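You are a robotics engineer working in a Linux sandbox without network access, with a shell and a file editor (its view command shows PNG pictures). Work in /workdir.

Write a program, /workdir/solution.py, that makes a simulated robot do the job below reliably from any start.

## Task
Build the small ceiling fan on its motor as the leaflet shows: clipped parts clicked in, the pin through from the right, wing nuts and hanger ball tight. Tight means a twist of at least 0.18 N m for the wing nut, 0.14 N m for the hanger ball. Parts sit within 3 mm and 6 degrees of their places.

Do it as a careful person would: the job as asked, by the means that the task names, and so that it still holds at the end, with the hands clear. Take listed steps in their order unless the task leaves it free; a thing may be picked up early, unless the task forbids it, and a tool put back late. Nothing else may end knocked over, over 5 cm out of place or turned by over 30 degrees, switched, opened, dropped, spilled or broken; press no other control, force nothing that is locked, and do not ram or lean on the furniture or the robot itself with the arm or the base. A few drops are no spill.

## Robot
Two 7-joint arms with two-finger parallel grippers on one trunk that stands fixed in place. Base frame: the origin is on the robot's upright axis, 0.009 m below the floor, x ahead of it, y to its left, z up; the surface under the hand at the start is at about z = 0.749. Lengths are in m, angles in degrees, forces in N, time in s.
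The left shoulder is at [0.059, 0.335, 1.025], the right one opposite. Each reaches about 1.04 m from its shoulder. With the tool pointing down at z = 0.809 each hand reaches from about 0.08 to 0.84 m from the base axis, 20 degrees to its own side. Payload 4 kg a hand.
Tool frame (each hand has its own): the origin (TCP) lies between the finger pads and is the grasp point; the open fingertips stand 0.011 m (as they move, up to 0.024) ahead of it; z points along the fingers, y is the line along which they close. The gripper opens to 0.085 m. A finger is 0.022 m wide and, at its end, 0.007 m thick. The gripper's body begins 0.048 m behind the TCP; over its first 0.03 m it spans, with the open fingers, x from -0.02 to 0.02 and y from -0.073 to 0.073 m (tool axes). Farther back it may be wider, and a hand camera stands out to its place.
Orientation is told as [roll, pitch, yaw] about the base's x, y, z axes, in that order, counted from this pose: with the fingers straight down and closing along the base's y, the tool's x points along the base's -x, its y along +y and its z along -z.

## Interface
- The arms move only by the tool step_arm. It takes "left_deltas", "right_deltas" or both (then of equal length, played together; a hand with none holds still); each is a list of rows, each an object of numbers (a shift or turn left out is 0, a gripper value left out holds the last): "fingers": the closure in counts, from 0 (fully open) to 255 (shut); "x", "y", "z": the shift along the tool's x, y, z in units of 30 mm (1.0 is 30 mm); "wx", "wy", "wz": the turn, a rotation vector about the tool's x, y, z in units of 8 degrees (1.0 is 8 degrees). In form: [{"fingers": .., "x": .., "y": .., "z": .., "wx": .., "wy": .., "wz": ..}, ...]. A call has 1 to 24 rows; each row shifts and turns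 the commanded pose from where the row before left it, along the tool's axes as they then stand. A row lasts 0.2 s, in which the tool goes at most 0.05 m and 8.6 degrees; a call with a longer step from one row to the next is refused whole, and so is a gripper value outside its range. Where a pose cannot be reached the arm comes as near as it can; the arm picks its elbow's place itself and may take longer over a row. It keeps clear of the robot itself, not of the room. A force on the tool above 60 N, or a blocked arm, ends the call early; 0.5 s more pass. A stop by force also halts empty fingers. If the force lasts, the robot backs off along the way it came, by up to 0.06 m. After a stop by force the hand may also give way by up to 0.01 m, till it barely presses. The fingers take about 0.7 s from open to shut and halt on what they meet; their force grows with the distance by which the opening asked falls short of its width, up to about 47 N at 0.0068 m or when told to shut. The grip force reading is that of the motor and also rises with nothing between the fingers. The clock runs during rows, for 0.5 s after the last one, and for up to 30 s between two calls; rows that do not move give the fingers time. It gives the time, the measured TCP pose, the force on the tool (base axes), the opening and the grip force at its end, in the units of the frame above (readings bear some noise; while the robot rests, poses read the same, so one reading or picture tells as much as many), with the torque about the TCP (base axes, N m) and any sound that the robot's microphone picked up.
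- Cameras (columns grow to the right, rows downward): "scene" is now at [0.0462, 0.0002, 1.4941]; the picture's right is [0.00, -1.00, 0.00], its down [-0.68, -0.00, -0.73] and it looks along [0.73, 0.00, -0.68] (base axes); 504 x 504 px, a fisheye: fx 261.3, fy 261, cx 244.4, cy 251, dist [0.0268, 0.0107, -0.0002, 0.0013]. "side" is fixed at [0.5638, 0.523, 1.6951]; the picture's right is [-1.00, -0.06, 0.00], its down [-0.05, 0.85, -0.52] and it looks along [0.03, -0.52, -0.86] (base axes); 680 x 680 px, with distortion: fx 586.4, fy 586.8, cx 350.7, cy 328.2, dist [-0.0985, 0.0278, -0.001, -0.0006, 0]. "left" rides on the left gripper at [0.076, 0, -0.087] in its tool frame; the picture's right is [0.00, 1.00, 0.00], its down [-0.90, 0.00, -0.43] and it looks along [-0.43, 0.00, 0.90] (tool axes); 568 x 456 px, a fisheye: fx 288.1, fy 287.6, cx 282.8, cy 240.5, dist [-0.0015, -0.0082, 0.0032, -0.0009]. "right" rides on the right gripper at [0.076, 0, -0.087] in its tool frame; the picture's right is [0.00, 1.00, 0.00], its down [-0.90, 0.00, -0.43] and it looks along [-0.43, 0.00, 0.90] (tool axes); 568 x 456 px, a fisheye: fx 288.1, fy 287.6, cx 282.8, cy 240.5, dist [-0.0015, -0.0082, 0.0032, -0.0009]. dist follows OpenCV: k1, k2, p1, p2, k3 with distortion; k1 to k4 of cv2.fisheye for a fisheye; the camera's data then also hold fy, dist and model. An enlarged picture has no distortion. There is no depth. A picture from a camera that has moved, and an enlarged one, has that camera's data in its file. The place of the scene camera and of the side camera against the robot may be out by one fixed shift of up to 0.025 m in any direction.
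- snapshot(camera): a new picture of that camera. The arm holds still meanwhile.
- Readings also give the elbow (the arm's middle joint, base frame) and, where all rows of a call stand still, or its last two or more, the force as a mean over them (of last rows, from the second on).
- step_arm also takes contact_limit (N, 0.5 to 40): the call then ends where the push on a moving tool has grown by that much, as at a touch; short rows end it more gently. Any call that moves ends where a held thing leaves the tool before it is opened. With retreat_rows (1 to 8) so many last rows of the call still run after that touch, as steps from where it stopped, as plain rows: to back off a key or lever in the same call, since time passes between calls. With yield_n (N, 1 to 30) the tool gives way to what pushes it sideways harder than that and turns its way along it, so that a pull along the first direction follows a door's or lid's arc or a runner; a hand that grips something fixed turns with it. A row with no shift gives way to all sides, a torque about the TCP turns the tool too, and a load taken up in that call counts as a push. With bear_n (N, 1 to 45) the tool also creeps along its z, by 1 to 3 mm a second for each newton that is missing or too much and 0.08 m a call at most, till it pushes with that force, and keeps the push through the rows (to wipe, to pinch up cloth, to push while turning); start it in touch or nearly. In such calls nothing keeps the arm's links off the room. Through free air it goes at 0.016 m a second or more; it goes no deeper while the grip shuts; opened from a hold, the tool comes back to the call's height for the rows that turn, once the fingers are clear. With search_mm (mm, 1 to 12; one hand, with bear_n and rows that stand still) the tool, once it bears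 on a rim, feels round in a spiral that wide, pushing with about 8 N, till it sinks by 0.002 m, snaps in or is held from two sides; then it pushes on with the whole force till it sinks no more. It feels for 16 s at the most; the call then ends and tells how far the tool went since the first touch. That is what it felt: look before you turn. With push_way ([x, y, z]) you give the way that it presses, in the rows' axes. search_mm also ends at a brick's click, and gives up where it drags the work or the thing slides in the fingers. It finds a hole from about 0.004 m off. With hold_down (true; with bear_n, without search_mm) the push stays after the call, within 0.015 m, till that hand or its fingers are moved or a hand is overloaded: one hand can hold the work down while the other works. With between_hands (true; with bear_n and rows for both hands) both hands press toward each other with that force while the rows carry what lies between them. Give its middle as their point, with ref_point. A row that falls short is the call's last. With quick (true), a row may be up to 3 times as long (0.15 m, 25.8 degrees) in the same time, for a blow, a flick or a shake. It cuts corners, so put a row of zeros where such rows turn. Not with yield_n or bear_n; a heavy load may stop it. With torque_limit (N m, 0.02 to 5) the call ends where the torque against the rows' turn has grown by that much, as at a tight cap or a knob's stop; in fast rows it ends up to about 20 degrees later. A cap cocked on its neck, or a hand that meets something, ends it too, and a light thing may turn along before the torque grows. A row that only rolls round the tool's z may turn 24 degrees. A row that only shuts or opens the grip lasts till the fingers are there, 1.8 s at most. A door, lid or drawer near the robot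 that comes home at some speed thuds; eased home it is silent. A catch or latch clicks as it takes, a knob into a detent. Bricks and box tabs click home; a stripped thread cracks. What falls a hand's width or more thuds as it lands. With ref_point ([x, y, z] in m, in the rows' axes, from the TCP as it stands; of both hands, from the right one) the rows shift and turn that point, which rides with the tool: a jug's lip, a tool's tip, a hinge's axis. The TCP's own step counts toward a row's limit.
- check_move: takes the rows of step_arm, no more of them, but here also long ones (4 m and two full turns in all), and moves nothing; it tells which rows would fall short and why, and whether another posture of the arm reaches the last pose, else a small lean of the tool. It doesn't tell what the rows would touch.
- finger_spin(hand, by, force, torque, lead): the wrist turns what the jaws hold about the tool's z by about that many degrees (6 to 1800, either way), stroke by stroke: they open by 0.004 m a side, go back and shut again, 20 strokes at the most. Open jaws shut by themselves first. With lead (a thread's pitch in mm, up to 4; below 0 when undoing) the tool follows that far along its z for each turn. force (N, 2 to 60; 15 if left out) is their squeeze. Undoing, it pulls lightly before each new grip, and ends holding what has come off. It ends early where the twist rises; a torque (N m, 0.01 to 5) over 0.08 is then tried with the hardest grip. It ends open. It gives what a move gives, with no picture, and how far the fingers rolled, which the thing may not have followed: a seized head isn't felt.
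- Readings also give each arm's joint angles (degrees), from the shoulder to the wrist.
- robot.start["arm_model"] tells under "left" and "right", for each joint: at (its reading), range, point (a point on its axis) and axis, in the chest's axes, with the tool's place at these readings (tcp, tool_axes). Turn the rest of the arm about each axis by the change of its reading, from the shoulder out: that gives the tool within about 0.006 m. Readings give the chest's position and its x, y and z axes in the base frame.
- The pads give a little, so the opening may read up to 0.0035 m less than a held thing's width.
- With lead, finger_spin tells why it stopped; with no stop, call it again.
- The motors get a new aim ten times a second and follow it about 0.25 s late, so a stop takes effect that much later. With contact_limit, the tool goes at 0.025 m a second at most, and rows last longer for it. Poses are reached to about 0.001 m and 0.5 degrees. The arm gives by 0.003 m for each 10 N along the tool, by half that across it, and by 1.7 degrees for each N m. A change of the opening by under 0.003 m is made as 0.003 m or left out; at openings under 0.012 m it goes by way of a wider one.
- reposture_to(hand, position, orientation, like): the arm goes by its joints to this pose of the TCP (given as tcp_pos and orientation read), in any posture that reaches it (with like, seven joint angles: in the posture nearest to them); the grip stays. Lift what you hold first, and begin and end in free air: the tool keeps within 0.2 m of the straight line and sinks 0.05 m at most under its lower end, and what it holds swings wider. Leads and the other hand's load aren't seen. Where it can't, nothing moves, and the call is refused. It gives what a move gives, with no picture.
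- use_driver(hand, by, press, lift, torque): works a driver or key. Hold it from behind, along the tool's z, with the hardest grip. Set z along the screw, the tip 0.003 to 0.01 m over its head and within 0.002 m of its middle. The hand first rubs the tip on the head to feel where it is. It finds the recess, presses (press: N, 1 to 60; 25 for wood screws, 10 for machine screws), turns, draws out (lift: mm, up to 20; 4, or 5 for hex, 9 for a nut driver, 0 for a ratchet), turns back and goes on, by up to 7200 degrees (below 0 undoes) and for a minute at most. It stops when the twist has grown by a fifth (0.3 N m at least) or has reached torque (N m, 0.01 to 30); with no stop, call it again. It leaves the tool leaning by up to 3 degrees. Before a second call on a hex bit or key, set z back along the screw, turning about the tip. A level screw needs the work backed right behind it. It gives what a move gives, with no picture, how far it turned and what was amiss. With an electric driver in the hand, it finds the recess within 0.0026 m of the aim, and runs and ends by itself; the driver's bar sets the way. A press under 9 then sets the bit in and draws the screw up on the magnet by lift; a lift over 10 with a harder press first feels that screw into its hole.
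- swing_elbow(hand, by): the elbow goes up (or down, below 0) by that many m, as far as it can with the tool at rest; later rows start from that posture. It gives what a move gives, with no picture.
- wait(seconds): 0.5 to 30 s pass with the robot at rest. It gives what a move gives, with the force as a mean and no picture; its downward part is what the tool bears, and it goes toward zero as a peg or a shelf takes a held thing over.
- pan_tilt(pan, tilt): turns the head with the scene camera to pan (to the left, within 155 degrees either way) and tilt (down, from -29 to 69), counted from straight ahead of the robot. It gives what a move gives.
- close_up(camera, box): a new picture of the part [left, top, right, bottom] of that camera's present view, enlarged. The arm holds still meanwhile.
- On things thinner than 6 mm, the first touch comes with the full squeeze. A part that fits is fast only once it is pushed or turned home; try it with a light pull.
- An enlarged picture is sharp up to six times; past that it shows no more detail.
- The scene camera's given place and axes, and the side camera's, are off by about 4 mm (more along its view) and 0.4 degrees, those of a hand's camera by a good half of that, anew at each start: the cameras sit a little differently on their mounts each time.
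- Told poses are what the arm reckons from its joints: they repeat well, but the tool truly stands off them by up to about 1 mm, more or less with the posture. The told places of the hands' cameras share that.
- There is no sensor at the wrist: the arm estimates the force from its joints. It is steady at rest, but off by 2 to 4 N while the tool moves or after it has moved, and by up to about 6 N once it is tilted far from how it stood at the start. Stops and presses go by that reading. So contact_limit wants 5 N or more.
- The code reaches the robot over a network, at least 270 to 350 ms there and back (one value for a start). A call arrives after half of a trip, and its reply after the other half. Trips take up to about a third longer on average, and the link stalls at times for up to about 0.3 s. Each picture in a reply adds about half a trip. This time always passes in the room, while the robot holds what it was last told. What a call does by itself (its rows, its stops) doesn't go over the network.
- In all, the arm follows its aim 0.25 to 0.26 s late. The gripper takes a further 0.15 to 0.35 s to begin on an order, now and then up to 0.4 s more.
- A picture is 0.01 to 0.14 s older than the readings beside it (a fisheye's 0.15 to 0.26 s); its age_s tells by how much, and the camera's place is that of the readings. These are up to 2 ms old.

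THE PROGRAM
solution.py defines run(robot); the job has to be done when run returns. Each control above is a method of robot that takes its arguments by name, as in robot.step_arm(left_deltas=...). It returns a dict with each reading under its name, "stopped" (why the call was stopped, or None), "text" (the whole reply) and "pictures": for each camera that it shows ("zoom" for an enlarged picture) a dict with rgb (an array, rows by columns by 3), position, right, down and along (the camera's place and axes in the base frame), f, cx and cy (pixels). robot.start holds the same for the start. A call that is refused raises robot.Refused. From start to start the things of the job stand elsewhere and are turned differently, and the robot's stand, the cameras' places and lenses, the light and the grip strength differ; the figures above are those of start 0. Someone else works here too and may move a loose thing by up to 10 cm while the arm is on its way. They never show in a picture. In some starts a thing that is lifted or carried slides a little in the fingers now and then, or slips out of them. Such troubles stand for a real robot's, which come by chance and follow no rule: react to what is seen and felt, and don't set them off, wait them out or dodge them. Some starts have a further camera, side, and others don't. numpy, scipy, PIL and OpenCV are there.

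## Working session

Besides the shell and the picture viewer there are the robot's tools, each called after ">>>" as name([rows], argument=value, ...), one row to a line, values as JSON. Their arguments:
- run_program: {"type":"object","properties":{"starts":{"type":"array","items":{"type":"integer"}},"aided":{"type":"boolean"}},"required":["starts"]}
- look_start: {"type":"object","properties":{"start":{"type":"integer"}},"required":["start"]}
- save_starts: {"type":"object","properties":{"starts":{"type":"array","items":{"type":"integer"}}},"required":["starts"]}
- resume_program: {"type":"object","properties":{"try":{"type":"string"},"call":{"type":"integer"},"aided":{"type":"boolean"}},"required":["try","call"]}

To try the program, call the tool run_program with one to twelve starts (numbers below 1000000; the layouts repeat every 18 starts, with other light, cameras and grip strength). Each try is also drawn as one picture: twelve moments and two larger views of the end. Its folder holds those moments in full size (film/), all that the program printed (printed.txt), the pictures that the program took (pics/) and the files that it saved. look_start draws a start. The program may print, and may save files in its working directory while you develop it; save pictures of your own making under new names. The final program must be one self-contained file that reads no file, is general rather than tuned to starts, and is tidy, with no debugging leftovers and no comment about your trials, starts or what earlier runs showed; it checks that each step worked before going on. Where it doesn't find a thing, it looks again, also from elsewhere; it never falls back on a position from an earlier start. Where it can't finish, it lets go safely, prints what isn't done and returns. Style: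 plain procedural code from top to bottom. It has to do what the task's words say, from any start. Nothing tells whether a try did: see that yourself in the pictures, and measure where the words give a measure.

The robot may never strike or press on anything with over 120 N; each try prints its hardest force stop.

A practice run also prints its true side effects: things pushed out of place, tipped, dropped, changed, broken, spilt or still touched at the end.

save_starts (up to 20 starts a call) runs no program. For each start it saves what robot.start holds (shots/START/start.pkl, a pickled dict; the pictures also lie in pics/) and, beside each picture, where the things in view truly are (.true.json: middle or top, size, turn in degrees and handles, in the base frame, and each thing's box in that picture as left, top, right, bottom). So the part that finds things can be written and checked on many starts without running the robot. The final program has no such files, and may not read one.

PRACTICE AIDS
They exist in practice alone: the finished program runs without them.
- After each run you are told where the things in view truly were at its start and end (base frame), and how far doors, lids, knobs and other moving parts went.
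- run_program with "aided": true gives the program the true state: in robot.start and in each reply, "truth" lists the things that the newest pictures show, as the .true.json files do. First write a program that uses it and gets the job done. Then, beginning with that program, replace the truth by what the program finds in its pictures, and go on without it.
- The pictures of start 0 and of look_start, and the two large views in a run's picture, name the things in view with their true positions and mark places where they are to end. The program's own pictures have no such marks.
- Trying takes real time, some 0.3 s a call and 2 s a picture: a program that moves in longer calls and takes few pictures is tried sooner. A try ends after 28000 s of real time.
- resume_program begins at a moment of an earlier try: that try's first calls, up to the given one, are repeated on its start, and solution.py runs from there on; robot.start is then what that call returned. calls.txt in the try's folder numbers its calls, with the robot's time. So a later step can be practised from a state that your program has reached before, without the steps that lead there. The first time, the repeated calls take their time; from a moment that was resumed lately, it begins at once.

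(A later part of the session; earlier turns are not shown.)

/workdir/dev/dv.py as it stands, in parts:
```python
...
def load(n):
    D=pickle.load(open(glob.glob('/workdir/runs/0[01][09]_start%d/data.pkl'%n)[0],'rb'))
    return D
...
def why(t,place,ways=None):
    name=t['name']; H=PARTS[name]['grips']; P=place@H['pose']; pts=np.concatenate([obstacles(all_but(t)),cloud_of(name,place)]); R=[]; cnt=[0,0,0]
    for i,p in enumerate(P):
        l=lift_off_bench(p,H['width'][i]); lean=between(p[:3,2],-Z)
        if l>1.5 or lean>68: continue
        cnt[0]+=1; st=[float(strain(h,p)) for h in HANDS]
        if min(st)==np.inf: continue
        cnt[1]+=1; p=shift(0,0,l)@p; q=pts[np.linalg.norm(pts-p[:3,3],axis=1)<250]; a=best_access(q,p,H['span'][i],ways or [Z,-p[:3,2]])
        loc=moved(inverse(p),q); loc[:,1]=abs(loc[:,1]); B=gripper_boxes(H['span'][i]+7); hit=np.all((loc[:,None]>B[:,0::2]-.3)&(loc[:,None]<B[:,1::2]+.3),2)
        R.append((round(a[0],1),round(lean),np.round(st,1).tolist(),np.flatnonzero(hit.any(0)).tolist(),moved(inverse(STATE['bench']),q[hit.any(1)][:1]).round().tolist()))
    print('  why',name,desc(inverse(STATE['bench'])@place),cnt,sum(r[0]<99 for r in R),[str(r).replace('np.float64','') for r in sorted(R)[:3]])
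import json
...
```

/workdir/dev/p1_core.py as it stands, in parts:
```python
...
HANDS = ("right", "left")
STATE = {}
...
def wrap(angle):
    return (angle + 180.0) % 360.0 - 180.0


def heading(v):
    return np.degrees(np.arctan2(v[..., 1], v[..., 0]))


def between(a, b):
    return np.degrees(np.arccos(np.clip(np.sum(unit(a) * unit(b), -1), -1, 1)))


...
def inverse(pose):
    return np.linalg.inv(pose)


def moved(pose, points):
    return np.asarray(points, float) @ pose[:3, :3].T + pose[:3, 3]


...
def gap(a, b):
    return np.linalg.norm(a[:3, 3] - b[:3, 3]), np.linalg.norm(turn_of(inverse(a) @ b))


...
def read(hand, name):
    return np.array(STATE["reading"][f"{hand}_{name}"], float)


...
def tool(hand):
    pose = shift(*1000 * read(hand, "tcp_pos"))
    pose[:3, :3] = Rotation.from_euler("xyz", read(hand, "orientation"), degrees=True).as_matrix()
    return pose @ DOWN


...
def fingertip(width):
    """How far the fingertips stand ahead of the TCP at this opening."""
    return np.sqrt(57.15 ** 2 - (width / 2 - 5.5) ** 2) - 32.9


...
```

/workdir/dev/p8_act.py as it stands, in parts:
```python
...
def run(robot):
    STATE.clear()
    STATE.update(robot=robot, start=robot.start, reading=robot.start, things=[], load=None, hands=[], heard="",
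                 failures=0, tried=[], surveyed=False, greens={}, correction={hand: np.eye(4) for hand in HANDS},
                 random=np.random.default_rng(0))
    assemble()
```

View /workdir/my/a.png

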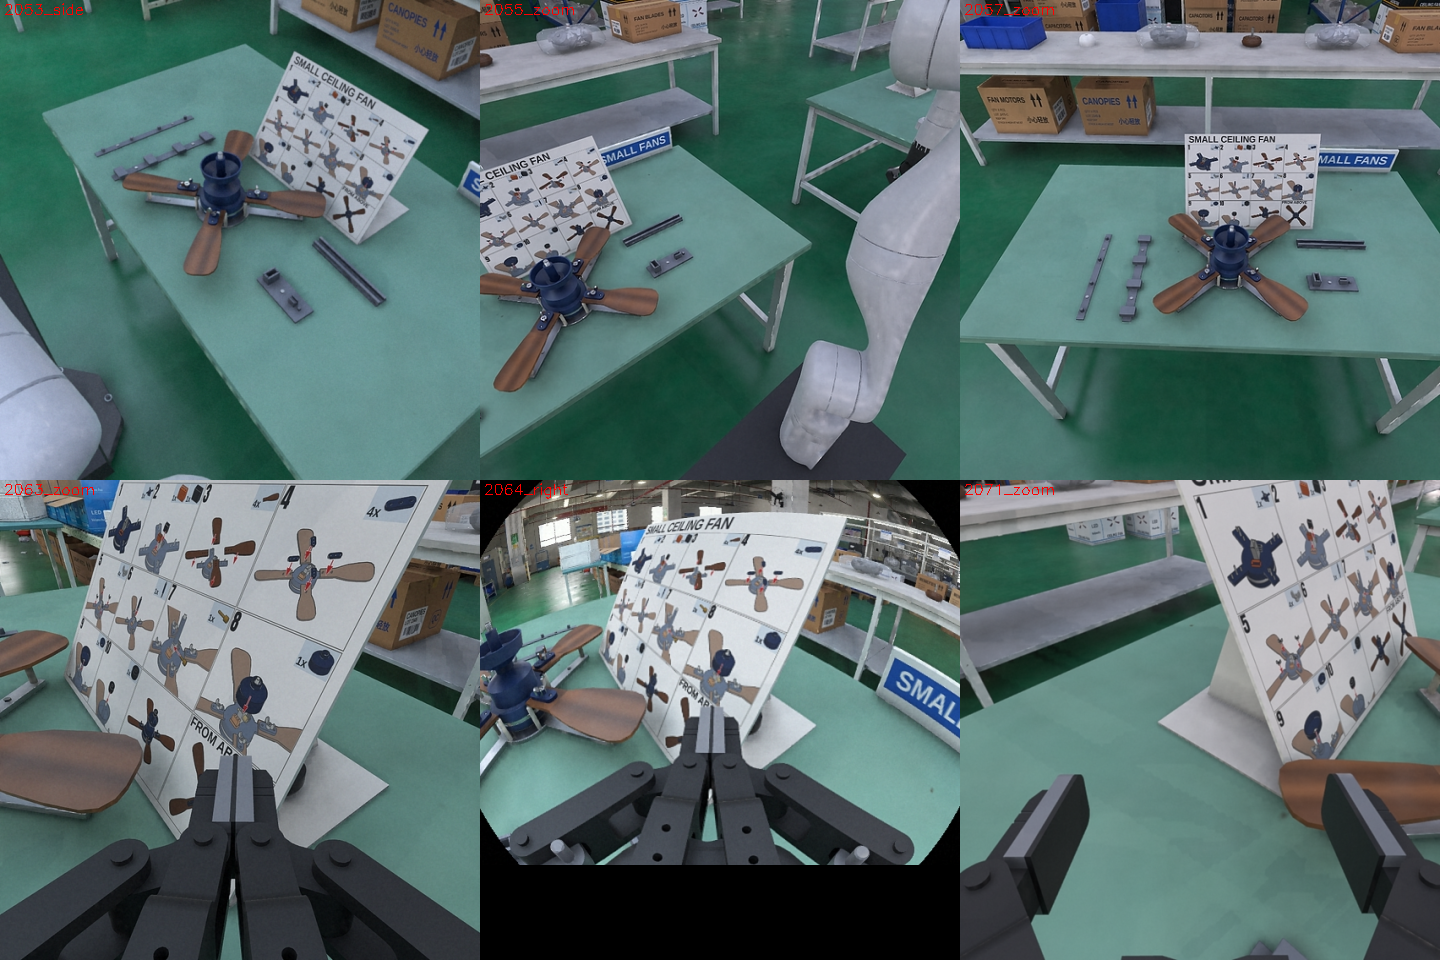

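```bash
cd /workdir; for s in 11 15; do echo "#### $s"; grep -E "DRAG|drag options|inspect blade|FITTED blade|FAILED|plan blade" runs/032_start$s/log.txt | awk '{k=$1; if ($3=="plan" && k==last) next; last=($3=="plan")?k:-1; print}' | sed 's/stopped in row [0-9]* (.* hand): the force on the tool changed.*as far along as the tool got/TOUCH/; s/  */ /g' | cut -c1-170 | head -48; done
```

```text
#### 11
404 t730 inspect blade False 1.18 0.70 [-0.34 0.19 0.39] low -0.02 tilt 3.41
405 t732 plan blade {hand:None cost:inf final:None seats:None width:None take:None put:None}
405 t732 drag options 30 (-3 0 1 2 2 3 4 4 9 10 14 16 51 52 52 52 52 52 52 52 53 53 53 54 54 54 55 57 59 61)
417 t771 DRAG 1.6 [ 84.79 -13.58 0. ] None [950.2 215.8 770.9] [-1.1 0.5 3.9] [-0.2 -0.08 0.14] w0.0 {}
418 t773 FAILED advance (blade) the blade had to be drawn out first
430 t798 inspect blade False 0.58 0.66 [ 19.81 -35.49 -0.9 ] low -0.20 tilt 7.04
442 t829 inspect blade False 1.14 0.66 [0.2 0.23 0.05] low -0.18 tilt 7.29
443 t831 plan blade {hand:None cost:inf final:None seats:None width:None take:None put:None}
443 t831 drag options 30 (2 2 3 4 5 5 9 9 11 12 51 51 52 52 52 52 53 53 53 54 54 54 55 56 56 56 58 58 59 59)
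450 t856 DRAG 0.7 [-73.48 37.82 0. ] None [810.5 123.4 773.2] [-0.8 0.5 -0.1] [-0.03 -0.23 -0.02] w0.0 {}
451 t857 FAILED advance (blade) the blade had to be drawn out first
460 t871 inspect blade False 0.41 0.65 [28.74 5.7 -0.52] low -0.57 tilt 172.44
469 t892 inspect blade False 1.16 0.67 [-0.32 0.4 0.46] low -0.04 tilt 7.47
470 t894 plan blade {hand:None cost:inf final:None seats:None width:None take:None put:None}
470 t894 drag options 30 (-1 -1 0 1 1 2 52 52 52 52 52 52 52 53 53 53 54 54 54 55 55 55 55 55 56 57 58 58 59 62)
478 t922 DRAG 1.6 [-30.21 121.25 0. ] None [878.9 252.9 774. ] [ 1. -0.9 5.8] [ 0.06 -0.02 0.18] w0.0 {}
479 t924 FAILED advance (blade) the blade had to be drawn out first
488 t938 inspect blade False 1.17 0.68 [-0.19 -0.2 -0.65] low -1.31 tilt 6.42
489 t941 plan blade {hand:right cost:4.14 final:True seats:True width:44 take:([0. 0. 1.] 58) put:([0. 0. 1.] 58)}
521 t1001 FITTED blade [ 0.2 0.16 -0.11] 0.37 failures 3
533 t1026 inspect blade False 0.33 0.69 [-21.03 34.82 -0.2 ] low -0.08 tilt 6.77
542 t1044 inspect blade False 1.14 0.66 [ 0.49 0.6 -0.87] low -1.27 tilt 7.15
543 t1046 plan blade {hand:None cost:inf final:None seats:None width:None take:None put:None}
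543 t1046 drag options 30 (-3 -2 -2 -2 -2 -1 0 6 6 51 51 52 52 52 52 52 52 52 52 52 52 53 53 53 53 53 54 54 55 55)
554 t1087 DRAG 1.6 [55.02 56.31 0. ] None [931.9 343.6 771.9] [-0.1 1.4 1.2] [-0.24 0.05 0.03] w0.0 {}
555 t1089 FAILED advance (blade) the blade had to be drawn out first
564 t1104 inspect blade False 1.19 0.70 [ 6. 3.58 -0.14] low 0.11 tilt 6.98
565 t1107 plan blade {hand:None cost:inf final:None seats:None width:None take:None put:None}
565 t1107 drag options 30 (-4 -3 -3 -3 -2 -2 -1 8 9 13 51 51 51 52 52 52 52 53 53 53 53 53 53 53 54 54 55 55 55 55)
573 t1133 DRAG 2.7 [-2.26 56.79 0. ] None [922.7 392.6 775.8] [-0.8 1.9 4.7] [-0.08 -0.2 0.03] w0.0 {}
574 t1135 FAILED advance (blade) the blade had to be drawn out first
583 t1150 inspect blade False 1.05 0.57 [ 4.14 14.76 -0.43] low -0.53 tilt 7.85
592 t1166 inspect blade False 1.08 0.59 [-0.1 -0.25 0.05] low -0.44 tilt 7.76
593 t1168 plan blade {hand:None cost:inf final:None seats:None width:None take:None put:None}
593 t1168 drag options 30 (-1 -1 -1 1 3 3 7 8 8 9 51 51 51 52 52 52 52 53 53 53 53 53 53 54 54 54 54 55 55 56)
602 t1196 DRAG 2.6 [ 6.2 60.58 0. ] None [934.5 437.5 775.2] [ 0.8 -1.1 4.8] [-0.04 -0.13 0.16] w0.0 {}
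603 t1197 FAILED advance (blade) the blade had to be drawn out first
612 t1211 inspect blade False 1.19 0.71 [-9.66 9.89 -0.33] low -0.18 tilt 7.33
613 t1213 plan blade {hand:None cost:inf final:None seats:None width:None take:None put:None}
613 t1213 drag options 30 (-2 -2 -2 -1 0 0 1 1 2 3 4 7 8 8 51 52 52 52 52 52 52 52 52 52 53 53 54 54 54 55)
622 t1239 DRAG 1.7 [-13.55 -33.63 0. ] None [946.8 406.3 771. ] [0.5 3.3 5. ] [-0.13 -0.13 0.1 ] w0.0 {}
623 t1241 FAILED advance (blade) the blade had to be drawn out first
701 t1409 inspect blade False 1.12 0.63 [-0.19 0.22 0.66] low 10.07 tilt 1.08
702 t1412 plan blade {hand:left cost:2.64 final:True seats:True width:44 take:([0. 0. 1.] 58) put:([0. 0. 1.] 58)}
730 t1460 FITTED blade [-0.23 0.15 -0.09] 0.56 failures 4
739 t1474 inspect blade False 1.11 0.62 [-0.14 -0.43 0.4 ] low 9.46 tilt 0.42
740 t1476 plan blade {hand:right cost:2.30 final:True seats:True width:44 take:([0. 0. 1.] 58) put:([0. 0. 1.] 58)}
772 t1533 FITTED blade [0.73 0.1 0.68] 0.45 failures 0
#### 15
136 t284 FAILED advance (terminal block) the terminal block has moved
146 t301 FAILED advance (terminal block) the terminal block is not where it was
439 t798 inspect blade False 1.17 0.69 [2.18 0.19 0.72] low 0.79 tilt 7.53
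440 t800 plan blade {hand:right cost:3.46 final:True seats:True width:44 take:([0. 0. 1.] 58) put:([0. 0. 1.] 58)}
467 t835 FITTED blade [-0.46 -0.15 0.12] 0.41 failures 0
479 t860 inspect blade False 1.12 0.64 [ 0.09 -0.3 0.82] low 10.67 tilt 0.20
480 t862 plan blade {hand:right cost:1.87 final:True seats:True width:44 take:([0. 0. 1.] 58) put:([0. 0. 1.] 58)}
507 t906 FITTED blade [ 0.01 -1.04 0.32] 0.43 failures 0
521 t939 inspect blade False 1.11 0.63 [ 0.08 -0.6 0.79] low 10.80 tilt 0.02
522 t941 plan blade {hand:right cost:2.25 final:True seats:True width:44 take:([0. 0. 1.] 58) put:([0. 0. 1.] 58)}
552 t991 FITTED blade [-0.16 -0.18 0.29] 0.59 failures 0
564 t1014 inspect blade False 1.09 0.61 [1.9 0.54 0.83] low -0.35 tilt 6.49
565 t1016 plan blade {hand:None cost:inf final:None seats:None width:None take:None put:None}
565 t1016 drag options 30 (11 11 12 13 14 17 51 51 51 51 51 51 51 51 51 52 52 52 52 53 53 53 54 54 55 59 59 61 62 63)
577 t1060 DRAG 0.8 [106.82 123.86 0. ] None [956.6 246.5 764.4] [-0.8 -1.5 6.6] [-0.09 0.33 -0.06] w0.0 {}
578 t1062 FAILED advance (blade) the blade had to be drawn out first
590 t1088 inspect blade False 0.06 0.70 [49.77 -2.74 -0.93] low -0.79 tilt 172.98
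599 t1111 inspect blade False 1.16 0.67 [0.37 0.06 0.18] low -0.69 tilt 173.08
600 t1113 plan blade {hand:None cost:inf final:None seats:None width:None take:None put:None}
600 t1113 drag options 30 (51 51 51 51 51 52 52 52 52 52 52 52 52 52 53 53 54 54 54 54 54 54 54 55 55 55 58 61 61 62)
610 t1141 DRAG 2.0 [ -8.21 -27.8 0. ] None [936.9 222.6 768.3] [ 0. -1.2 5.1] [-0.12 0.04 -0.1 ] w0.0 {}
611 t1143 FAILED advance (blade) the blade had to be drawn out first
621 t1163 inspect blade False 1.08 0.60 [-3.53 1.08 0.2 ] low 0.25 tilt 172.65
622 t1165 plan blade {hand:None cost:inf final:None seats:None width:None take:None put:None}
622 t1165 drag options 30 (51 51 51 51 51 52 52 52 52 52 52 52 53 53 53 53 53 54 54 54 54 54 54 55 55 56 56 63 63 65)
629 t1190 DRAG 1.4 [-27.32 -2.94 0. ] None [939.2 276.5 764. ] [ 2.1 -1.4 5.4] [0.2 0.07 0. ] w0.0 {}
630 t1191 FAILED advance (blade) the blade had to be drawn out first
639 t1205 inspect blade False 1.19 0.71 [-8.41 10.62 -1.04] low -0.74 tilt 6.90
640 t1207 plan blade {hand:None cost:inf final:None seats:None width:None take:None put:None}
640 t1207 drag options 30 (10 10 10 11 11 12 12 13 13 13 14 16 17 51 51 52 52 52 52 52 52 53 53 53 53 53 53 54 54 54)
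649 t1237 DRAG 0.5 [-38.36 121.66 0. ] None [861.9 323.4 766.9] [-1.2 -1.9 2.5] [-0.02 0.06 0.05] w0.0 {}
650 t1238 FAILED advance (blade) the blade had to be drawn out first
728 t1396 inspect blade False 1.20 0.72 [ 0.23 0.09 -1.23] low -0.76 tilt 6.97
729 t1398 plan blade {hand:None cost:inf final:None seats:None width:None take:None put:None}
729 t1398 drag options 30 (11 11 11 12 13 15 15 51 51 51 51 51 51 52 52 52 52 52 52 52 52 53 54 54 55 55 56 56 58 64)
737 t1426 DRAG 1.6 [ 3.59 122.35 0. ] None [891.3 335.3 768.6] [-0.3 -1.1 6.2] [ 0.35 -0.04 0.02] w0.0 {}
738 t1427 FAILED advance (blade) the blade had to be drawn out first
750 t1453 inspect blade False 0.13 0.70 [-39.23 37.34 0.33] low 0.37 tilt 172.89
759 t1476 inspect blade False 1.04 0.57 [-0.71 -0.22 0.6 ] low 0.74 tilt 172.43
760 t1478 plan blade {hand:None cost:inf final:None seats:None width:None take:None put:None}
760 t1478 drag options 30 (51 51 51 51 51 51 52 52 52 52 52 52 53 53 53 53 53 53 53 53 54 54 54 54 54 54 55 55 55 55)
767 t1502 DRAG 1.7 [-13.9 -22.31 0. ] None [909. 387. 767.2] [ 0.3 -0.7 6.5] [ 0.18 0.04 -0.03] w0.0 {}
768 t1504 FAILED advance (blade) the blade had to be drawn out first
780 t1528 inspect blade False 1.16 0.68 [-6.12 -0.26 -1.8 ] low -0.88 tilt 6.81
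781 t1530 plan blade {hand:None cost:inf final:None seats:None width:None take:None put:None}
781 t1530 drag options 30 (7 7 7 8 8 8 8 9 10 12 12 13 19 51 51 51 51 51 52 52 52 53 53 53 53 53 54 54 54 55)
790 t1562 DRAG 1.7 [-108.81 14.37 0. ] None [795. 405.5 765.7] [ 1.4 -0.9 8.1] [ 0.04 0.15 -0.15] w0.0 {}
791 t1563 FAILED advance (blade) the blade had to be drawn out first
```

```bash
cd /workdir; cat > /tmp/a.py <<'E'
from dv import *
import re,os
rows=[]
for d in sorted(glob.glob('/workdir/runs/032_start*')):
    L=open(d+'/log.txt').read().splitlines()
    cks=sorted(int(f.split('_')[-2]) for f in glob.glob(d+'/ck_*.pkl'))
    for i,l in enumerate(L):
        if ' DRAG ' in l:
            c=int(l.split()[0]); v=[np.array(x.split(),float) for x in re.findall(r'\[([-\d. e]+)\]',l)]
            pull=v[0]; run=os.path.basename(d)
            def st(k): return pickle.load(open(glob.glob(d+'/ck_%d_*.pkl'%k)[0],'rb'))[0]
            b=st(max(k for k in cks if k<c)); later=[k for k in cks if k>c]; p=st(later[0]); a=st(later[1])
            j=[k for k,(x,y) in enumerate(zip(b['things'],p['things'])) if gap(x['pose'],y['pose'])[0]>1][0]
            if len(a['things'])!=len(b['things']): print('lost'); continue
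            B,Pp,A=(s['things'][j]['pose'] for s in (b,p,a))
            STATE.update(p); h=min(HANDS,key=lambda h:np.linalg.norm(tool(h)[:3,3]-v[1])); T=tool(h)
            tip=v[1]+T[:3,2]*fingertip(0)-pull; loc=moved(inverse(B),tip)
            print(run[9:],c,b['things'][j]['name'],'at',loc[:2].round(),'pull(local)',(pull@B[:3,:3])[:2].round(),'pred rot %.0f act %.0f'%(wrap(heading(Pp[:3,0])-heading(B[:3,0])),wrap(heading(A[:3,0])-heading(B[:3,0]))),'point err',((moved(A,loc)-moved(Pp,loc))@Pp[:3,:3])[:2].round(),'lean %.0f'%between(T[:3,2],-Z),'left',l.split()[3],'F',v[2][2],'stop' if 'stopped' in l else '', 'end',moved(inverse(STATE['bench']),A[:3,3])[:2].round(),round(heading((inverse(STATE['bench'])@A)[:3,0])))
            rows.append((B,tip,pull,A))
pickle.dump(rows,open('/tmp/drags.pkl','wb'))
E
./P /tmp/a.py
```

```text
11 417 blade at [131. -18.] pull(local) [ 12. -85.] pred rot -41 act 2 point err [-7.  7.] lean 60 left 1.6 F 3.9  end [226. 175.] 77
11 450 blade at [-22.   9.] pull(local) [18. 80.] pred rot -40 act -0 point err [ 54. -86.] lean 30 left 0.7 F -0.1  end [226. 175.] 77
11 478 blade at [31. -5.] pull(local) [109.  60.] pred rot -74 act -74 point err [0. 0.] lean 30 left 1.6 F 5.8  end [163. 321.] 3
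11 554 blade at [77. 11.] pull(local) [ 75. -25.] pred rot -31 act -0 point err [-0.  2.] lean 50 left 1.6 F 1.2  end [235. 354.] 66
11 573 blade at [65. 15.] pull(local) [50. 27.] pred rot -33 act 1 point err [2. 6.] lean 40 left 2.7 F 4.7  end [233. 412.] 67
11 602 blade at [36. -6.] pull(local) [57. 20.] pred rot -21 act 0 point err [4. 2.] lean 50 left 2.6 F 4.8  end [237. 474.] 67
11 622 blade at [ 67. -19.] pull(local) [-36.  -2.] pred rot -15 act 23 point err [-266.   76.] lean 50 left 1.7 F 5.0  end [ 25. 265.] 90
11 792 blade at [46. -5.] pull(local) [-6. 35.] pred rot -23 act -5 point err [-7.  3.] lean 50 left 1.8 F 4.3  end [176. 449.] 62
12 416 blade at [84. -0.] pull(local) [-122.  -62.] pred rot -26 act 1 point err [5. 2.] lean 30 left 2.2 F 4.0  end [198.   0.] 79
13 632 blade at [ 96. -23.] pull(local) [-161.  -33.] pred rot -99 act 13 point err [ 8. 10.] lean 50 left 2.8 F 6.4  end [339. 264.] 139
13 662 blade at [26.  8.] pull(local) [134.  21.] pred rot -78 act -7 point err [10.  0.] lean 50 left 2.9 F 5.9  end [218. 334.] 132
15 577 blade at [140.  -0.] pull(local) [-146.   74.] pred rot 70 act 2 point err [ -1. -39.] lean 40 left 0.8 F 6.6  end [278. 500.] -98
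15 610 blade at [115.  -9.] pull(local) [29.  3.] pred rot -2 act -4 point err [0. 5.] lean 40 left 2.0 F 5.1  end [275. 471.] -102
15 629 blade at [ 55. -32.] pull(local) [10. 25.] pred rot 2 act -11 point err [-15.  70.] lean 60 left 1.4 F 5.4  end [251. 472.] -113
15 649 blade at [121.  27.] pull(local) [-92. -88.] pred rot -54 act 158 point err [121. 269.] lean 40 left 0.5 F 2.5  end [61. 61.] 45
15 737 blade at [131.  15.] pull(local) [-111.  -51.] pred rot -47 act 2 point err [ 18. -25.] lean 30 left 1.6 F 6.2  end [242. 597.] -112
15 767 blade at [ 51. -21.] pull(local) [26.  3.] pred rot -10 act -1 point err [ 8. 49.] lean 50 left 1.7 F 6.5  end [222. 577.] -112
15 790 blade at [34. 12.] pull(local) [  34. -104.] pred rot 69 act -6 point err [-17. -10.] lean 40 left 1.7 F 8.1  end [112. 578.] -118
16 486 blade at [44. 27.] pull(local) [ -48. -123.] pred rot 78 act 48 point err [21. 20.] lean 30 left -0.2 F 4.3  end [146. 500.] -74
16 504 blade at [129.   2.] pull(local) [-98.  38.] pred rot 38 act 1 point err [ 21. -35.] lean 30 left -0.3 F 3.2  end [149. 565.] -74
16 532 blade at [15. 15.] pull(local) [ 57. -54.] pred rot 39 act 13 point err [ 1. 17.] lean 30 left -0.5 F 0.5  end [118. 506.] -60
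8 467 blade at [114. -11.] pull(local) [-0. 40.] pred rot 28 act 6 point err [-7. -8.] lean 50 left 1.9 F 2.1  end [134. 471.] -49
9 452 blade at [143.   6.] pull(local) [-4. 39.] pred rot 22 act 8 point err [ 3. -4.] lean 30 left 2.9 F 6.4  end [172.  86.] -82
9 472 blade at [6. 2.] pull(local) [ 29. -51.] pred rot 38 act 5 point err [5. 1.] lean 30 left 2.8 F 2.9  end [124.  48.] -77
9 502 blade at [ 91. -13.] pull(local) [15. 45.] pred rot 33 act 25 point err [-1. -4.] lean 20 left 3.5 F 4.0  end [125.  31.] -52
```

```bash
cd /workdir; grep -n -i "force\b" runs/032_start14/log.txt | grep -v "force on the tool changed" | cut -c1-260 | head; grep -c . runs/032_start14/printed.txt; grep -E "FAILED" runs/032_start14/log.txt | cut -c1-140
```

```text
238:489 t860 feel stopped in row 1 (right hand): the force on the tool passed its limit at 60 N (the readings are from after the stop); the commanded pose is now the measured one [ 1.02 -1.07  5.39] [-1.5 -1.3  0.4] {}
243:496 t868 feel stopped in row 1 (right hand): the force on the tool passed its limit at 60 N (the readings are from after the stop); the commanded pose is now the measured one [-3.8   1.3   2.32] [-8.9  1.   1.2] {}
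12
137 t278 FAILED advance (terminal block) the terminal block has moved
147 t295 FAILED advance (terminal block) the terminal block is not where it was
429 t767 FAILED advance (capacitor) the arm fell short
1036 t1767 FAILED advance (wing nut) the wing nut is not yet tight
1213 t2128 FAILED advance (wing nut) the wing nut has moved
1410 t2520 FAILED advance (wing nut) the wing nut is not yet tight
1431 t2562 FAILED advance (wing nut) the wing nut is not yet tight
1464 t2631 FAILED advance (wing nut) the wing nut is not yet tight
1491 t2693 FAILED advance (wing nut) the wing nut is not yet tight
1581 t2859 FAILED advance (wing nut) the wing nut is not yet tight
1933 t3496 FAILED advance (hanger ball) the hanger ball is not home
```

```bash
cd /workdir; W=190 ./L 032 14 415 520 | grep -v "   err"; echo; W=170 ./L 032 14 1010 1060 | grep -v "   err"
```

```text
415 t752 feel TOUCH [-0.29 -0.77 4.68] [0.8 -1.2 0.4]
416 t753 feel TOUCH [0.6 -0.1 4.83] [1.6 0.5 0.3]
416 t753 CAUGHT capacitor [-0.1 -1.5 0. ] 4.83
420 t758 feel TOUCH [-0.08 -0.36 4.68] [-1.6 -1. 0.5]
421 t759 feel None [0.2 0.3 4.78] [-2.5 1. 7.7]
421 t759 CAUGHT capacitor [0.1 1.5 0. ] 4.78
422 t760 short (4.82 0.65) [77.4 69.7 60.4 105.3 17.4 -12. -85.5] (465.22 -118.11 43.45 -154.69)
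425 t763 feel None [0.61 -1.06 3.68] [-0.2 1.5 5.2]
426 t764 feel None [0. 0. 3.52] [-1.6 1.1 9.9]
426 t764 CAUGHT capacitor [-2.99 0.2 0. ] 3.52
427 t765 short (5.98 0.60) [76.9 69.5 60. 105. 17.4 -12.1 -84.6] (469.51 -118.24 43.03 -154.21)
428 t766 short (5.70 0.98) [76.6 69. 59.6 104.7 17.8 -11.4 -84.2] (469.51 -118.24 43.03 -154.21)
429 t767 short (8.57 1.09) [76.4 71. 61.3 103.8 16.3 -13.1 -84.7] (469.51 -118.24 43.03 -154.21)
429 t767 FAILED advance (capacitor) the arm fell short
434 t775 load capacitor 0.49 0.59 [-0.08 -0.07 -0.11] [0.09 -0.78 0.14] w 25.90 0
435 t777 feel None [-0.26 0.42 -0.14] [-1.6 -0.1 2.1]
439 t781 let go capacitor 0.55 (0.56 0.75) inf
449 t799 inspect capacitor False 0.72 0.38 [1.91 -0.06 1.4 ] low -0.48 tilt 89.02
453 t805 top capacitor 0.03 0.52
458 t815 top capacitor 0.24 0.70
459 t817 plan capacitor {hand:right cost:11.18 final:True seats:True width:26 take:([0. 0. 1.] 33) put:([0. 0. 1.] 40)}
465 t830 pick capacitor right lean 30.00 support 0.43 shift [-0.28 0.78 -0.04]
467 t833 feel None [-0.15 -1.2 0.26] [-2.1 -2.1 2.7]
469 t835 shut [1.25 0.9 0.86] [-2.1 1. 5.4] 25.90 26 46.0
472 t838 load capacitor 0.35 0.57 [1.08 1.01 -0.22] [0.54 -0.7 0.31] w 25.90 0
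473 t840 == CHECKPOINT picked capacitor
477 t846 load capacitor UNCLEAR 0.57 0.18 [-0.01 0.11 0.18] [0.18 0.23 -0.15] w 25.90 0
477 t846 motor 0.49 [-0.2 0.71 -0.03]
481 t851 load capacitor 0.57 0.70 [-0.05 -0. -0.16] [-0.28 -1.34 0.39] w 25.90 75
485 t855 load capacitor UNCLEAR 0.70 0.35 [-0.02 0.13 0.35] [0.2 0.55 -0.18] w 25.90 0
485 t855 motor 0.46 [-0.02 0.86 0.05]
489 t860 feel row 1 (right hand): the force on the tool passed its limit at 60 N (the readings are from after the stop) [1.02 -1.07 5.39] [-1.5 -1.3 0.4]
490 t861 feel None [0.3 0.5 3.83] [-3.7 -1. 5.3]
491 t862 feel None [-0.1 0. 3.73] [-4.8 -1.5 9.1]
491 t862 CAUGHT capacitor [0. 0. 0.] 3.73
495 t866 feel None [0.62 -0.48 4.09] [-3.5 0. 4.3]
496 t868 feel row 1 (right hand): the force on the tool passed its limit at 60 N (the readings are from after the stop) [-3.8 1.3 2.32] [-8.9 1. 1.2]
497 t869 feel None [0.5 0.1 3.02] [-7.7 0.8 4. ]
497 t869 CAUGHT capacitor [1.5 -0.09 0. ] 3.02
498 t870 short (4.75 0.39) [27.8 55.5 -20. 103.2 121.7 56.5 33.6] (464.77 -118.63 43.28 25.29)
501 t873 feel None [-0.69 0.43 1.79] [-0.6 -0.9 2.9]
502 t874 feel None [0. 0. 1.6] [-1.7 -1.5 6.1]
506 t879 let go capacitor 0.19 (0.16 0.08) 4.06
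513 t894 UNTANGLE
519 t907 inspect capacitor True 0.41 0.43 [2.71 -1.69 -3.14] low 53.76 tilt 0.69

1011 t1701 feel None [-0.1 0.26 -0.65] [-1.1 0.2 -0.5]
1012 t1705 stroke 5 None [600.2 -100.8 845.7] [-2. -1.8 0.6] [0.17 -0.2 0.07] w12.4
1014 t1711 feel None [0.6 0.06 -0.15] [-2.2 0.7 1.7]
1015 t1716 stroke 6 None [600.8 -100.8 845.2] [-1.8 -1. -1. ] [-0.21 -0.16 0.17] w12.4
1018 t1723 feel None [-0.3 -1.04 0.15] [-2.9 0. 3.7]
1019 t1727 stroke 7 None [600.1 -101. 844.9] [-1.4 1.1 1.1] [-0.23 -0.33 0.09] w12.7
1022 t1734 feel None [-1.1 -0.94 -0.95] [-1.2 0.5 0.5]
1023 t1737 stroke 8 None [599.9 -101.1 844.1] [-0.7 -1.2 0.5] [-0.04 -0.07 -0.03] w12.4
1027 t1745 feel None [-0.3 0.86 0.05] [-0.6 -1. 2.8]
1028 t1749 stroke 9 None [599.6 -100.1 844.3] [-3.5 -1.2 1.4] [-0.06 -0.3 0.12] w12.7
1031 t1755 feel None [0.3 0.36 -0.05] [0. 0.4 0.9]
1032 t1759 STOPPED step_arm row 6 (right hand): TORQUE
1032 t1759 stroke 10 row 6 (right hand): TORQUE [600.4 -99.8 843.9] [-1.3 0. 1.7] [-0.11 -0.15 0.04] w12.7
1034 t1764 confirm None [600.1 -99.8 843.7] [-3.5 -1.1 1.4] [0.12 -0.59 0.13] w13.2
1036 t1767 FAILED advance (wing nut) the wing nut is not yet tight
1045 t1779 inspect wing nut True 0.46 0.46 [0.02 -0.62 -0.25] low 64.21 tilt 0.66
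1045 t1779 err insb wing nut [-0.11 -0.73 -0.69] tilt 1/0
1052 t1792 feel None [0.33 0.43 -0.2 ] [-0.3 0.4 1.4]
1053 t1794 stroke 0 None [599.6 -100.4 843.1] [0.3 0. 1. ] [-0.08 0.02 0.15] w12.7
1058 t1803 feel None [0.13 -0.27 0.29] [-1.9 -0.7 3.1]
1059 t1806 stroke 1 None [599.5 -101. 843.3] [-0.4 -2.7 1.1] [0.2 0.02 0.05] w12.7
```

```bash
cd /workdir; grep -H " short (" runs/032_start*/log.txt runs/026_start*/log.txt | sed 's,runs/,,; s,_start, s,; s,/log.txt:, ,; s/  */ /g' | awk '{k=$1 $2; if (k==lk && $3-lc<12) {lc=$3; next}; lk=k; lc=$3; print}' | cut -c1-150 | head -50; W=190 ./L 032 14 390 415 | grep -v "   err"; grep joints runs/032_start14/log.txt | awk '$1>385 && $1<515' | cut -c1-150
```

```text
032 s11 616 t1230 short (6.33 0.66) [12. 73.8 21.5 43.4 30. 31.9 18.7] (688.18 57.44 38.97 -7.76)
032 s11 787 t1580 short (6.23 0.32) [19.2 72.9 25.1 46.9 30.6 38.1 8.6] (678.50 60.29 46.13 2.89)
032 s12 722 t1236 short (4.52 0.28) [ -6.6 60.4 -23.4 73.4 -35.7 58.6 115.7] (590.10 55.73 68.02 126.10)
032 s14 357 t675 short (4.69 0.39) [ 77.8 70.8 60.9 105.2 14.1 -12.5 -82.7] (467.40 -118.93 44.55 -155.43)
032 s14 377 t698 short (6.16 0.62) [ 77.4 70.2 60.1 105.3 12.2 -12.5 -80.2] (468.45 -118.94 44.43 -155.27)
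032 s14 402 t737 short (4.49 0.21) [ 77.6 70.5 61.2 105.2 19.6 -12.5 -88. ] (466.30 -118.16 43.36 -154.60)
032 s14 422 t760 short (4.82 0.65) [ 77.4 69.7 60.4 105.3 17.4 -12. -85.5] (465.22 -118.11 43.45 -154.69)
032 s14 498 t870 short (4.75 0.39) [ 27.8 55.5 -20. 103.2 121.7 56.5 33.6] (464.77 -118.63 43.28 25.29)
032 s14 1114 t1900 short (8.48 0.42) [ 6.2 67.1 24.3 57.1 -75. 82.1 -60.6] (652.15 55.18 71.40 -66.60)
032 s15 284 t540 short (5.22 0.36) [ 39.6 45.6 7.3 118.9 135.3 35.1 9.1] (390.73 -130.37 38.33 16.47)
032 s15 605 t1135 short (4.29 0.47) [ 1.7 77. 17.5 33.2 -53.4 44.4 -120.6] (706.25 -33.10 40.58 126.73)
032 s16 1312 t2388 short (4.62 0.37) [22.8 62.3 -0.2 41. -1.1 67.2 5.1] (693.18 0.79 68.37 4.22)
032 s17 140 t307 short (9.49 0.83) [ 23.4 78.3 13.5 19.8 -37.6 62.2 -125.7] (727.27 -22.84 61.99 129.63)
032 s17 241 t513 short (11.56 0.31) [ 25.6 80.2 -5.3 25. -24.8 44.4 -130.7] (723.02 -29.49 47.16 131.50)
032 s17 547 t1040 short (5.69 0.57) [ 0.8 69.8 -9. 34.2 1.6 66.9 3.8] (703.29 -7.92 67.11 -6.88)
032 s17 1368 t2607 short (4.59 0.44) [ 33.2 61.6 15.9 45. -9.6 66.9 -30.1] (685.45 -5.37 67.76 -36.86)
032 s3 397 t758 short (5.11 0.23) [ 15.2 77.4 -25.1 31.8 -11.9 41.2 67.3] (709.44 42.12 44.88 76.50)
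032 s6 974 t1672 short (4.85 0.23) [ 31.5 63.8 22.2 40.9 -19.2 69. -6.6] (693.38 -2.63 68.74 -15.49)
032 s7 435 t790 short (8.06 0.52) [ 3.2 77.4 -27.5 23.4 28.8 49.9 10.4] (719.72 -2.13 48.72 -17.72)
032 s7 897 t1588 short (4.23 0.42) [-23.5 63.5 -35.8 73.3 -27.4 41.8 100.2] (591.96 63.71 57.37 119.28)
032 s9 246 t464 short (5.44 0.58) [ 20.5 69.2 -17.1 41. 1.3 43.7 30.7] (693.27 19.26 46.12 38.71)
032 s9 468 t876 short (4.66 0.13) [ 20.1 76. 22.6 27.6 -45. 56.8 49.3] (721.44 19.75 56.22 41.75)
032 s9 623 t1148 short (4.31 0.28) [ 23.4 57.4 5.5 58.9 -16.3 46.2 29.9] (648.95 9.51 46.92 25.73)
026 s0 572 t1034 short (6.63 0.17) [ 5.6 82.6 -5.1 20.1 -42.1 60.5 -109.1] (724.57 -47.44 60.65 108.43)
026 s0 813 t1453 short (5.32 0.89) [ -23.5 77.9 -24.4 33. -25.1 59.1 -101.3] (705.13 -50.60 64.06 95.56)
026 s5 1423 t2585 short (5.16 0.80) [ -6.1 71. 13.7 36.6 -39.9 53.5 -122.4] (703.02 24.14 52.39 -128.32)
026 s6 1475 t2704 short (6.36 0.42) [ 14.7 83.9 -1.8 2.2 -25.5 105.6 -118.3] (743.59 27.79 106.69 -119.51)
390 t719 UNTANGLE
396 t730 load capacitor 0.56 0.49 [0.2 -0.06 0.02] [0.02 0.8 0.02] w 25.90 0
396 t730 motor 0.62 [0.42 0.12 0.09]
400 t735 feel TOUCH [0.82 0.44 4.58] [-1.6 -0.9 0.7]
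401 t736 feel None [-0.4 0.1 4.3] [-0.8 -1.8 6.2]
401 t736 CAUGHT capacitor [0. 0. 0.] 4.30
402 t737 short (4.49 0.21) [77.6 70.5 61.2 105.2 19.6 -12.5 -88. ] (466.30 -118.16 43.36 -154.60)
405 t740 feel TOUCH [-0.29 -0.06 3.68] [-0.4 -1.5 0.1]
406 t741 feel None [-0.1 0. 3.68] [-2. -1.8 5.7]
406 t741 CAUGHT capacitor [-1.5 0.1 0. ] 3.68
407 t742 short (4.60 0.98) [77. 69.5 60.3 104.7 20.1 -11.6 -86.9] (468.45 -118.22 43.15 -154.36)
410 t746 feel TOUCH [0.22 -1.16 4.98] [-2.7 2.1 -0.7]
411 t747 feel None [0.2 0.3 4.67] [-4.6 -0.4 5.8]
411 t747 CAUGHT capacitor [1.5 -0.1 0. ] 4.67
415 t752 feel TOUCH [-0.29 -0.77 4.68] [0.8 -1.2 0.4]
386 t714    joints right [ 73.  67.  60.  96.  26.  -6. -90.] [ 509. -111.   40. -143.] minbend 30
390 t719    joints right [ 78.  64.  63. 105.  25.  -9. -88.] [ 465. -113.   42. -148.] minbend 39
391 t722    joints right [-3. 18.  2. 85. -1. 77.  1.] [547.  -0.  76.  -0.] minbend 31
393 t727    joints right [ 79.  63.  63. 106.  25.  -9. -87.] [ 465. -113.   42. -147.] minbend 31
431 t772    joints right [ 16.  45. -12.  79. -26.  56. -82.] [576.  35.  60. -76.] minbend 24
441 t788    joints right [-21.  55. -60. 104.  22.  23.  49.] [460.  64.  42. 121.] minbend 42
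446 t796    joints right [ 31.  59. -25.  44.  21.  85.  -9.] [686.  -0.  84.  -0.] minbend 42
450 t802    joints right [ 31.  56. -34.  56.  32.  78.  39.] [653.  -4.  74.  54.] minbend 74
455 t813    joints right [ 16.  47. -10.  75. -14.  59. -83.] [590.  23.  61. -77.] minbend 61
461 t825    joints right [ -5.  62. -60.  79.  26.  53.  63.] [574.  36.  57. 106.] minbend 57
474 t844    joints right [ 27.  49. -22. 105. 118.  55.  38.] [ 460. -115.   42.   31.] minbend 24
478 t848    joints right [ 26.  50. -22. 101. 118.  53.  41.] [ 476. -115.   40.   33.] minbend 40
482 t853    joints right [ 27.  49. -22. 104. 116.  54.  41.] [ 464. -113.   40.   33.] minbend 40
508 t886    joints right [ 11.  56. -40.  43.  32.  78.   2.] [686.   3.  75.  17.] minbend 29
513 t894    joints right [-34.  77. -76.  70.  20.  54.  73.] [605.  60.  71. 120.] minbend 70
514 t897    joints right [-33.  24. -43.  84.  16.  79. -14.] [547.  -0.  76.  -0.] minbend 68
```

```bash
cd /workdir; cat > /tmp/a.py <<'E'
import glob,re,numpy as np
R=[];M=[]
for f in glob.glob('/workdir/runs/032_*/log.txt'):
    last=None;cur=None
    for l in open(f):
        if ' joints ' in l:
            v=[np.array(x.split(),float) for x in re.findall(r'\[([-\d. e]+)\]',l)]; last=v; R.append(np.r_[v[0],v[1]])
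        w=l.split()
        if len(w)>3 and w[2]=='load': name=w[3]
        if len(w)>3 and w[2]=='motor' and w[3][0]=='0': cur=[f[-16:-8],w[0],name,last[1],last[0][2],0]; M.append(cur)
        if 'CAUGHT' in l: cur[-1]+=1
R=np.array(R)
print('roll bins: count, share |j3|>45, share j6<10')
for lo in range(0,160,20):
    m=(abs(R[:,8])>=lo)&(abs(R[:,8])<lo+20); print(lo,m.sum(),[ (t,int((k:=m&(abs(R[:,10])>=t)&(abs(R[:,10])<t+60)).sum()),round((abs(R[k,2])>45).mean(),2),round((R[k,5]<15).mean(),2)) for t in (0,60,120)])
print(len(M))
for m in M:
    if m[-1] or m[2] in('terminal','capacitor'): print(*m)
E
python3 /tmp/a.py 2>/dev/null | sed 's/np.float64//g; s/  */ /g'
```

```text
roll bins: count, share |j3|>45, share j6<10
0 2006 [(0, 1693, (0.05), (0.0)), (60, 274, (0.11), (0.0)), (120, 39, (0.23), (0.0))]
20 244 [(0, 60, (0.13), (0.0)), (60, 156, (0.1), (0.0)), (120, 28, (0.21), (0.0))]
40 363 [(0, 11, (0.0), (0.0)), (60, 227, (0.22), (0.0)), (120, 125, (0.63), (0.0))]
60 469 [(0, 6, (0.0), (0.0)), (60, 131, (0.4), (0.04)), (120, 332, (0.76), (0.0))]
80 189 [(0, 6, (0.0), (0.0)), (60, 17, (0.65), (0.35)), (120, 166, (0.87), (0.49))]
100 51 [(0, 4, (0.0), (0.0)), (60, 0, (nan), (nan)), (120, 47, (0.81), (0.94))]
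120 3 [(0, 1, (0.0), (0.0)), (60, 0, (nan), (nan)), (120, 2, (0.5), (1.0))]
140 0 [(0, 0, (nan), (nan)), (60, 0, (nan), (nan)), (120, 0, (nan), (nan))]
272
_start12 169 terminal [666. -5. 68. -42.] -8.0 0
_start12 243 capacitor [468. 108. 26. 132.] 43.0 0
_start12 254 capacitor [471. 105. 26. 130.] 44.0 0
_start12 716 wing [599. 53. 73. 118.] -24.0 2
_start12 881 wing [690. -19. 71. -72.] 10.0 1
_start12 1270 wing [705. -3. 64. -9.] 26.0 1
_start16 161 terminal [ 415. -113. 33. -145.] 55.0 0
_start16 275 capacitor [ 640. 25. 46. -126.] -33.0 0
_start16 283 capacitor [ 637. 27. 45. -124.] -31.0 0
_start16 1308 wing [700. 1. 73. 4.] 0.0 1
_start16 1704 downrod [656. 7. 72. 41.] -27.0 2
_start15 273 terminal [ 396. -120. 33. 29.] 13.0 2
_start15 386 capacitor [ 652. 25. 48. -126.] -8.0 0
_start15 394 capacitor [ 648. 26. 47. -125.] -6.0 0
2_start9 174 terminal [ 448. -101. 31. -133.] 51.0 0
2_start9 319 capacitor [ 641. 26. 47. -128.] -33.0 0
2_start9 327 capacitor [ 635. 28. 45. -125.] -31.0 0
2_start9 611 blade [660. 8. 55. 24.] 7.0 2
_start11 173 terminal [630. -6. 61. -31.] -0.0 0
_start11 181 terminal [630. -7. 61. -31.] -0.0 0
_start11 283 capacitor [ 478. -103. 27. -130.] 44.0 0
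_start11 294 capacitor [ 478. -103. 28. -130.] 46.0 0
2_start6 183 terminal [582. -31. 41. 112.] -38.0 0
2_start6 274 capacitor [ 549. -75. 36. -109.] 43.0 0
2_start6 282 capacitor [ 548. -78. 36. -113.] 45.0 0
2_start6 968 wing [701. -3. 73. -15.] 21.0 1
2_start6 1085 wing [681. 56. 62. 97.] -42.0 1
_start14 251 terminal [452. -97. 34. 46.] 4.0 0
_start14 331 capacitor [ 466. -112. 42. -147.] 62.0 0
_start14 345 capacitor [ 466. -113. 42. -147.] 62.0 7
_start14 396 capacitor [ 465. -113. 42. -147.] 63.0 6
_start14 477 capacitor [ 460. -115. 42. 31.] -22.0 0
_start14 485 capacitor [ 464. -113. 40. 33.] -22.0 2
_start14 1103 wing [655. 53. 74. -72.] 27.0 2
_start17 280 terminal [ 450. -78. 29. -117.] 49.0 0
_start17 353 capacitor [ 456. -100. 33. -135.] 50.0 0
_start17 364 capacitor [ 457. -99. 33. -135.] 50.0 0
_start17 802 wing [642. -21. 64. -87.] 43.0 1
_start17 1362 wing [686. -6. 69. -37.] 16.0 1
2_start8 174 terminal [ 447. -87. 37. -126.] 52.0 0
2_start8 264 capacitor [ 473. -93. 34. -128.] 52.0 0
2_start8 272 capacitor [ 474. -93. 35. -128.] 52.0 0
_start13 173 terminal [569. -38. 42. 103.] -33.0 0
_start13 181 terminal [569. -39. 42. 102.] -33.0 0
_start13 274 capacitor [ 537. -77. 38. -113.] 38.0 0
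_start13 282 capacitor [ 536. -80. 38. -118.] 40.0 0
2_start7 153 terminal [ 425. -107. 32. -140.] 55.0 0
2_start7 224 capacitor [ 463. -105. 28. -132.] 48.0 0
2_start7 235 capacitor [ 460. -107. 27. -135.] 46.0 0
2_start7 890 wing [600. 59. 62. 110.] -35.0 2
2_start3 148 terminal [ 432. -84. 22. -113.] 30.0 0
2_start3 216 capacitor [ 621. 48. 38. -104.] 15.0 0
2_start3 224 capacitor [ 621. 48. 38. -104.] 14.0 0
2_start3 1048 wing [ 643. -43. 94. -128.] 21.0 1
```

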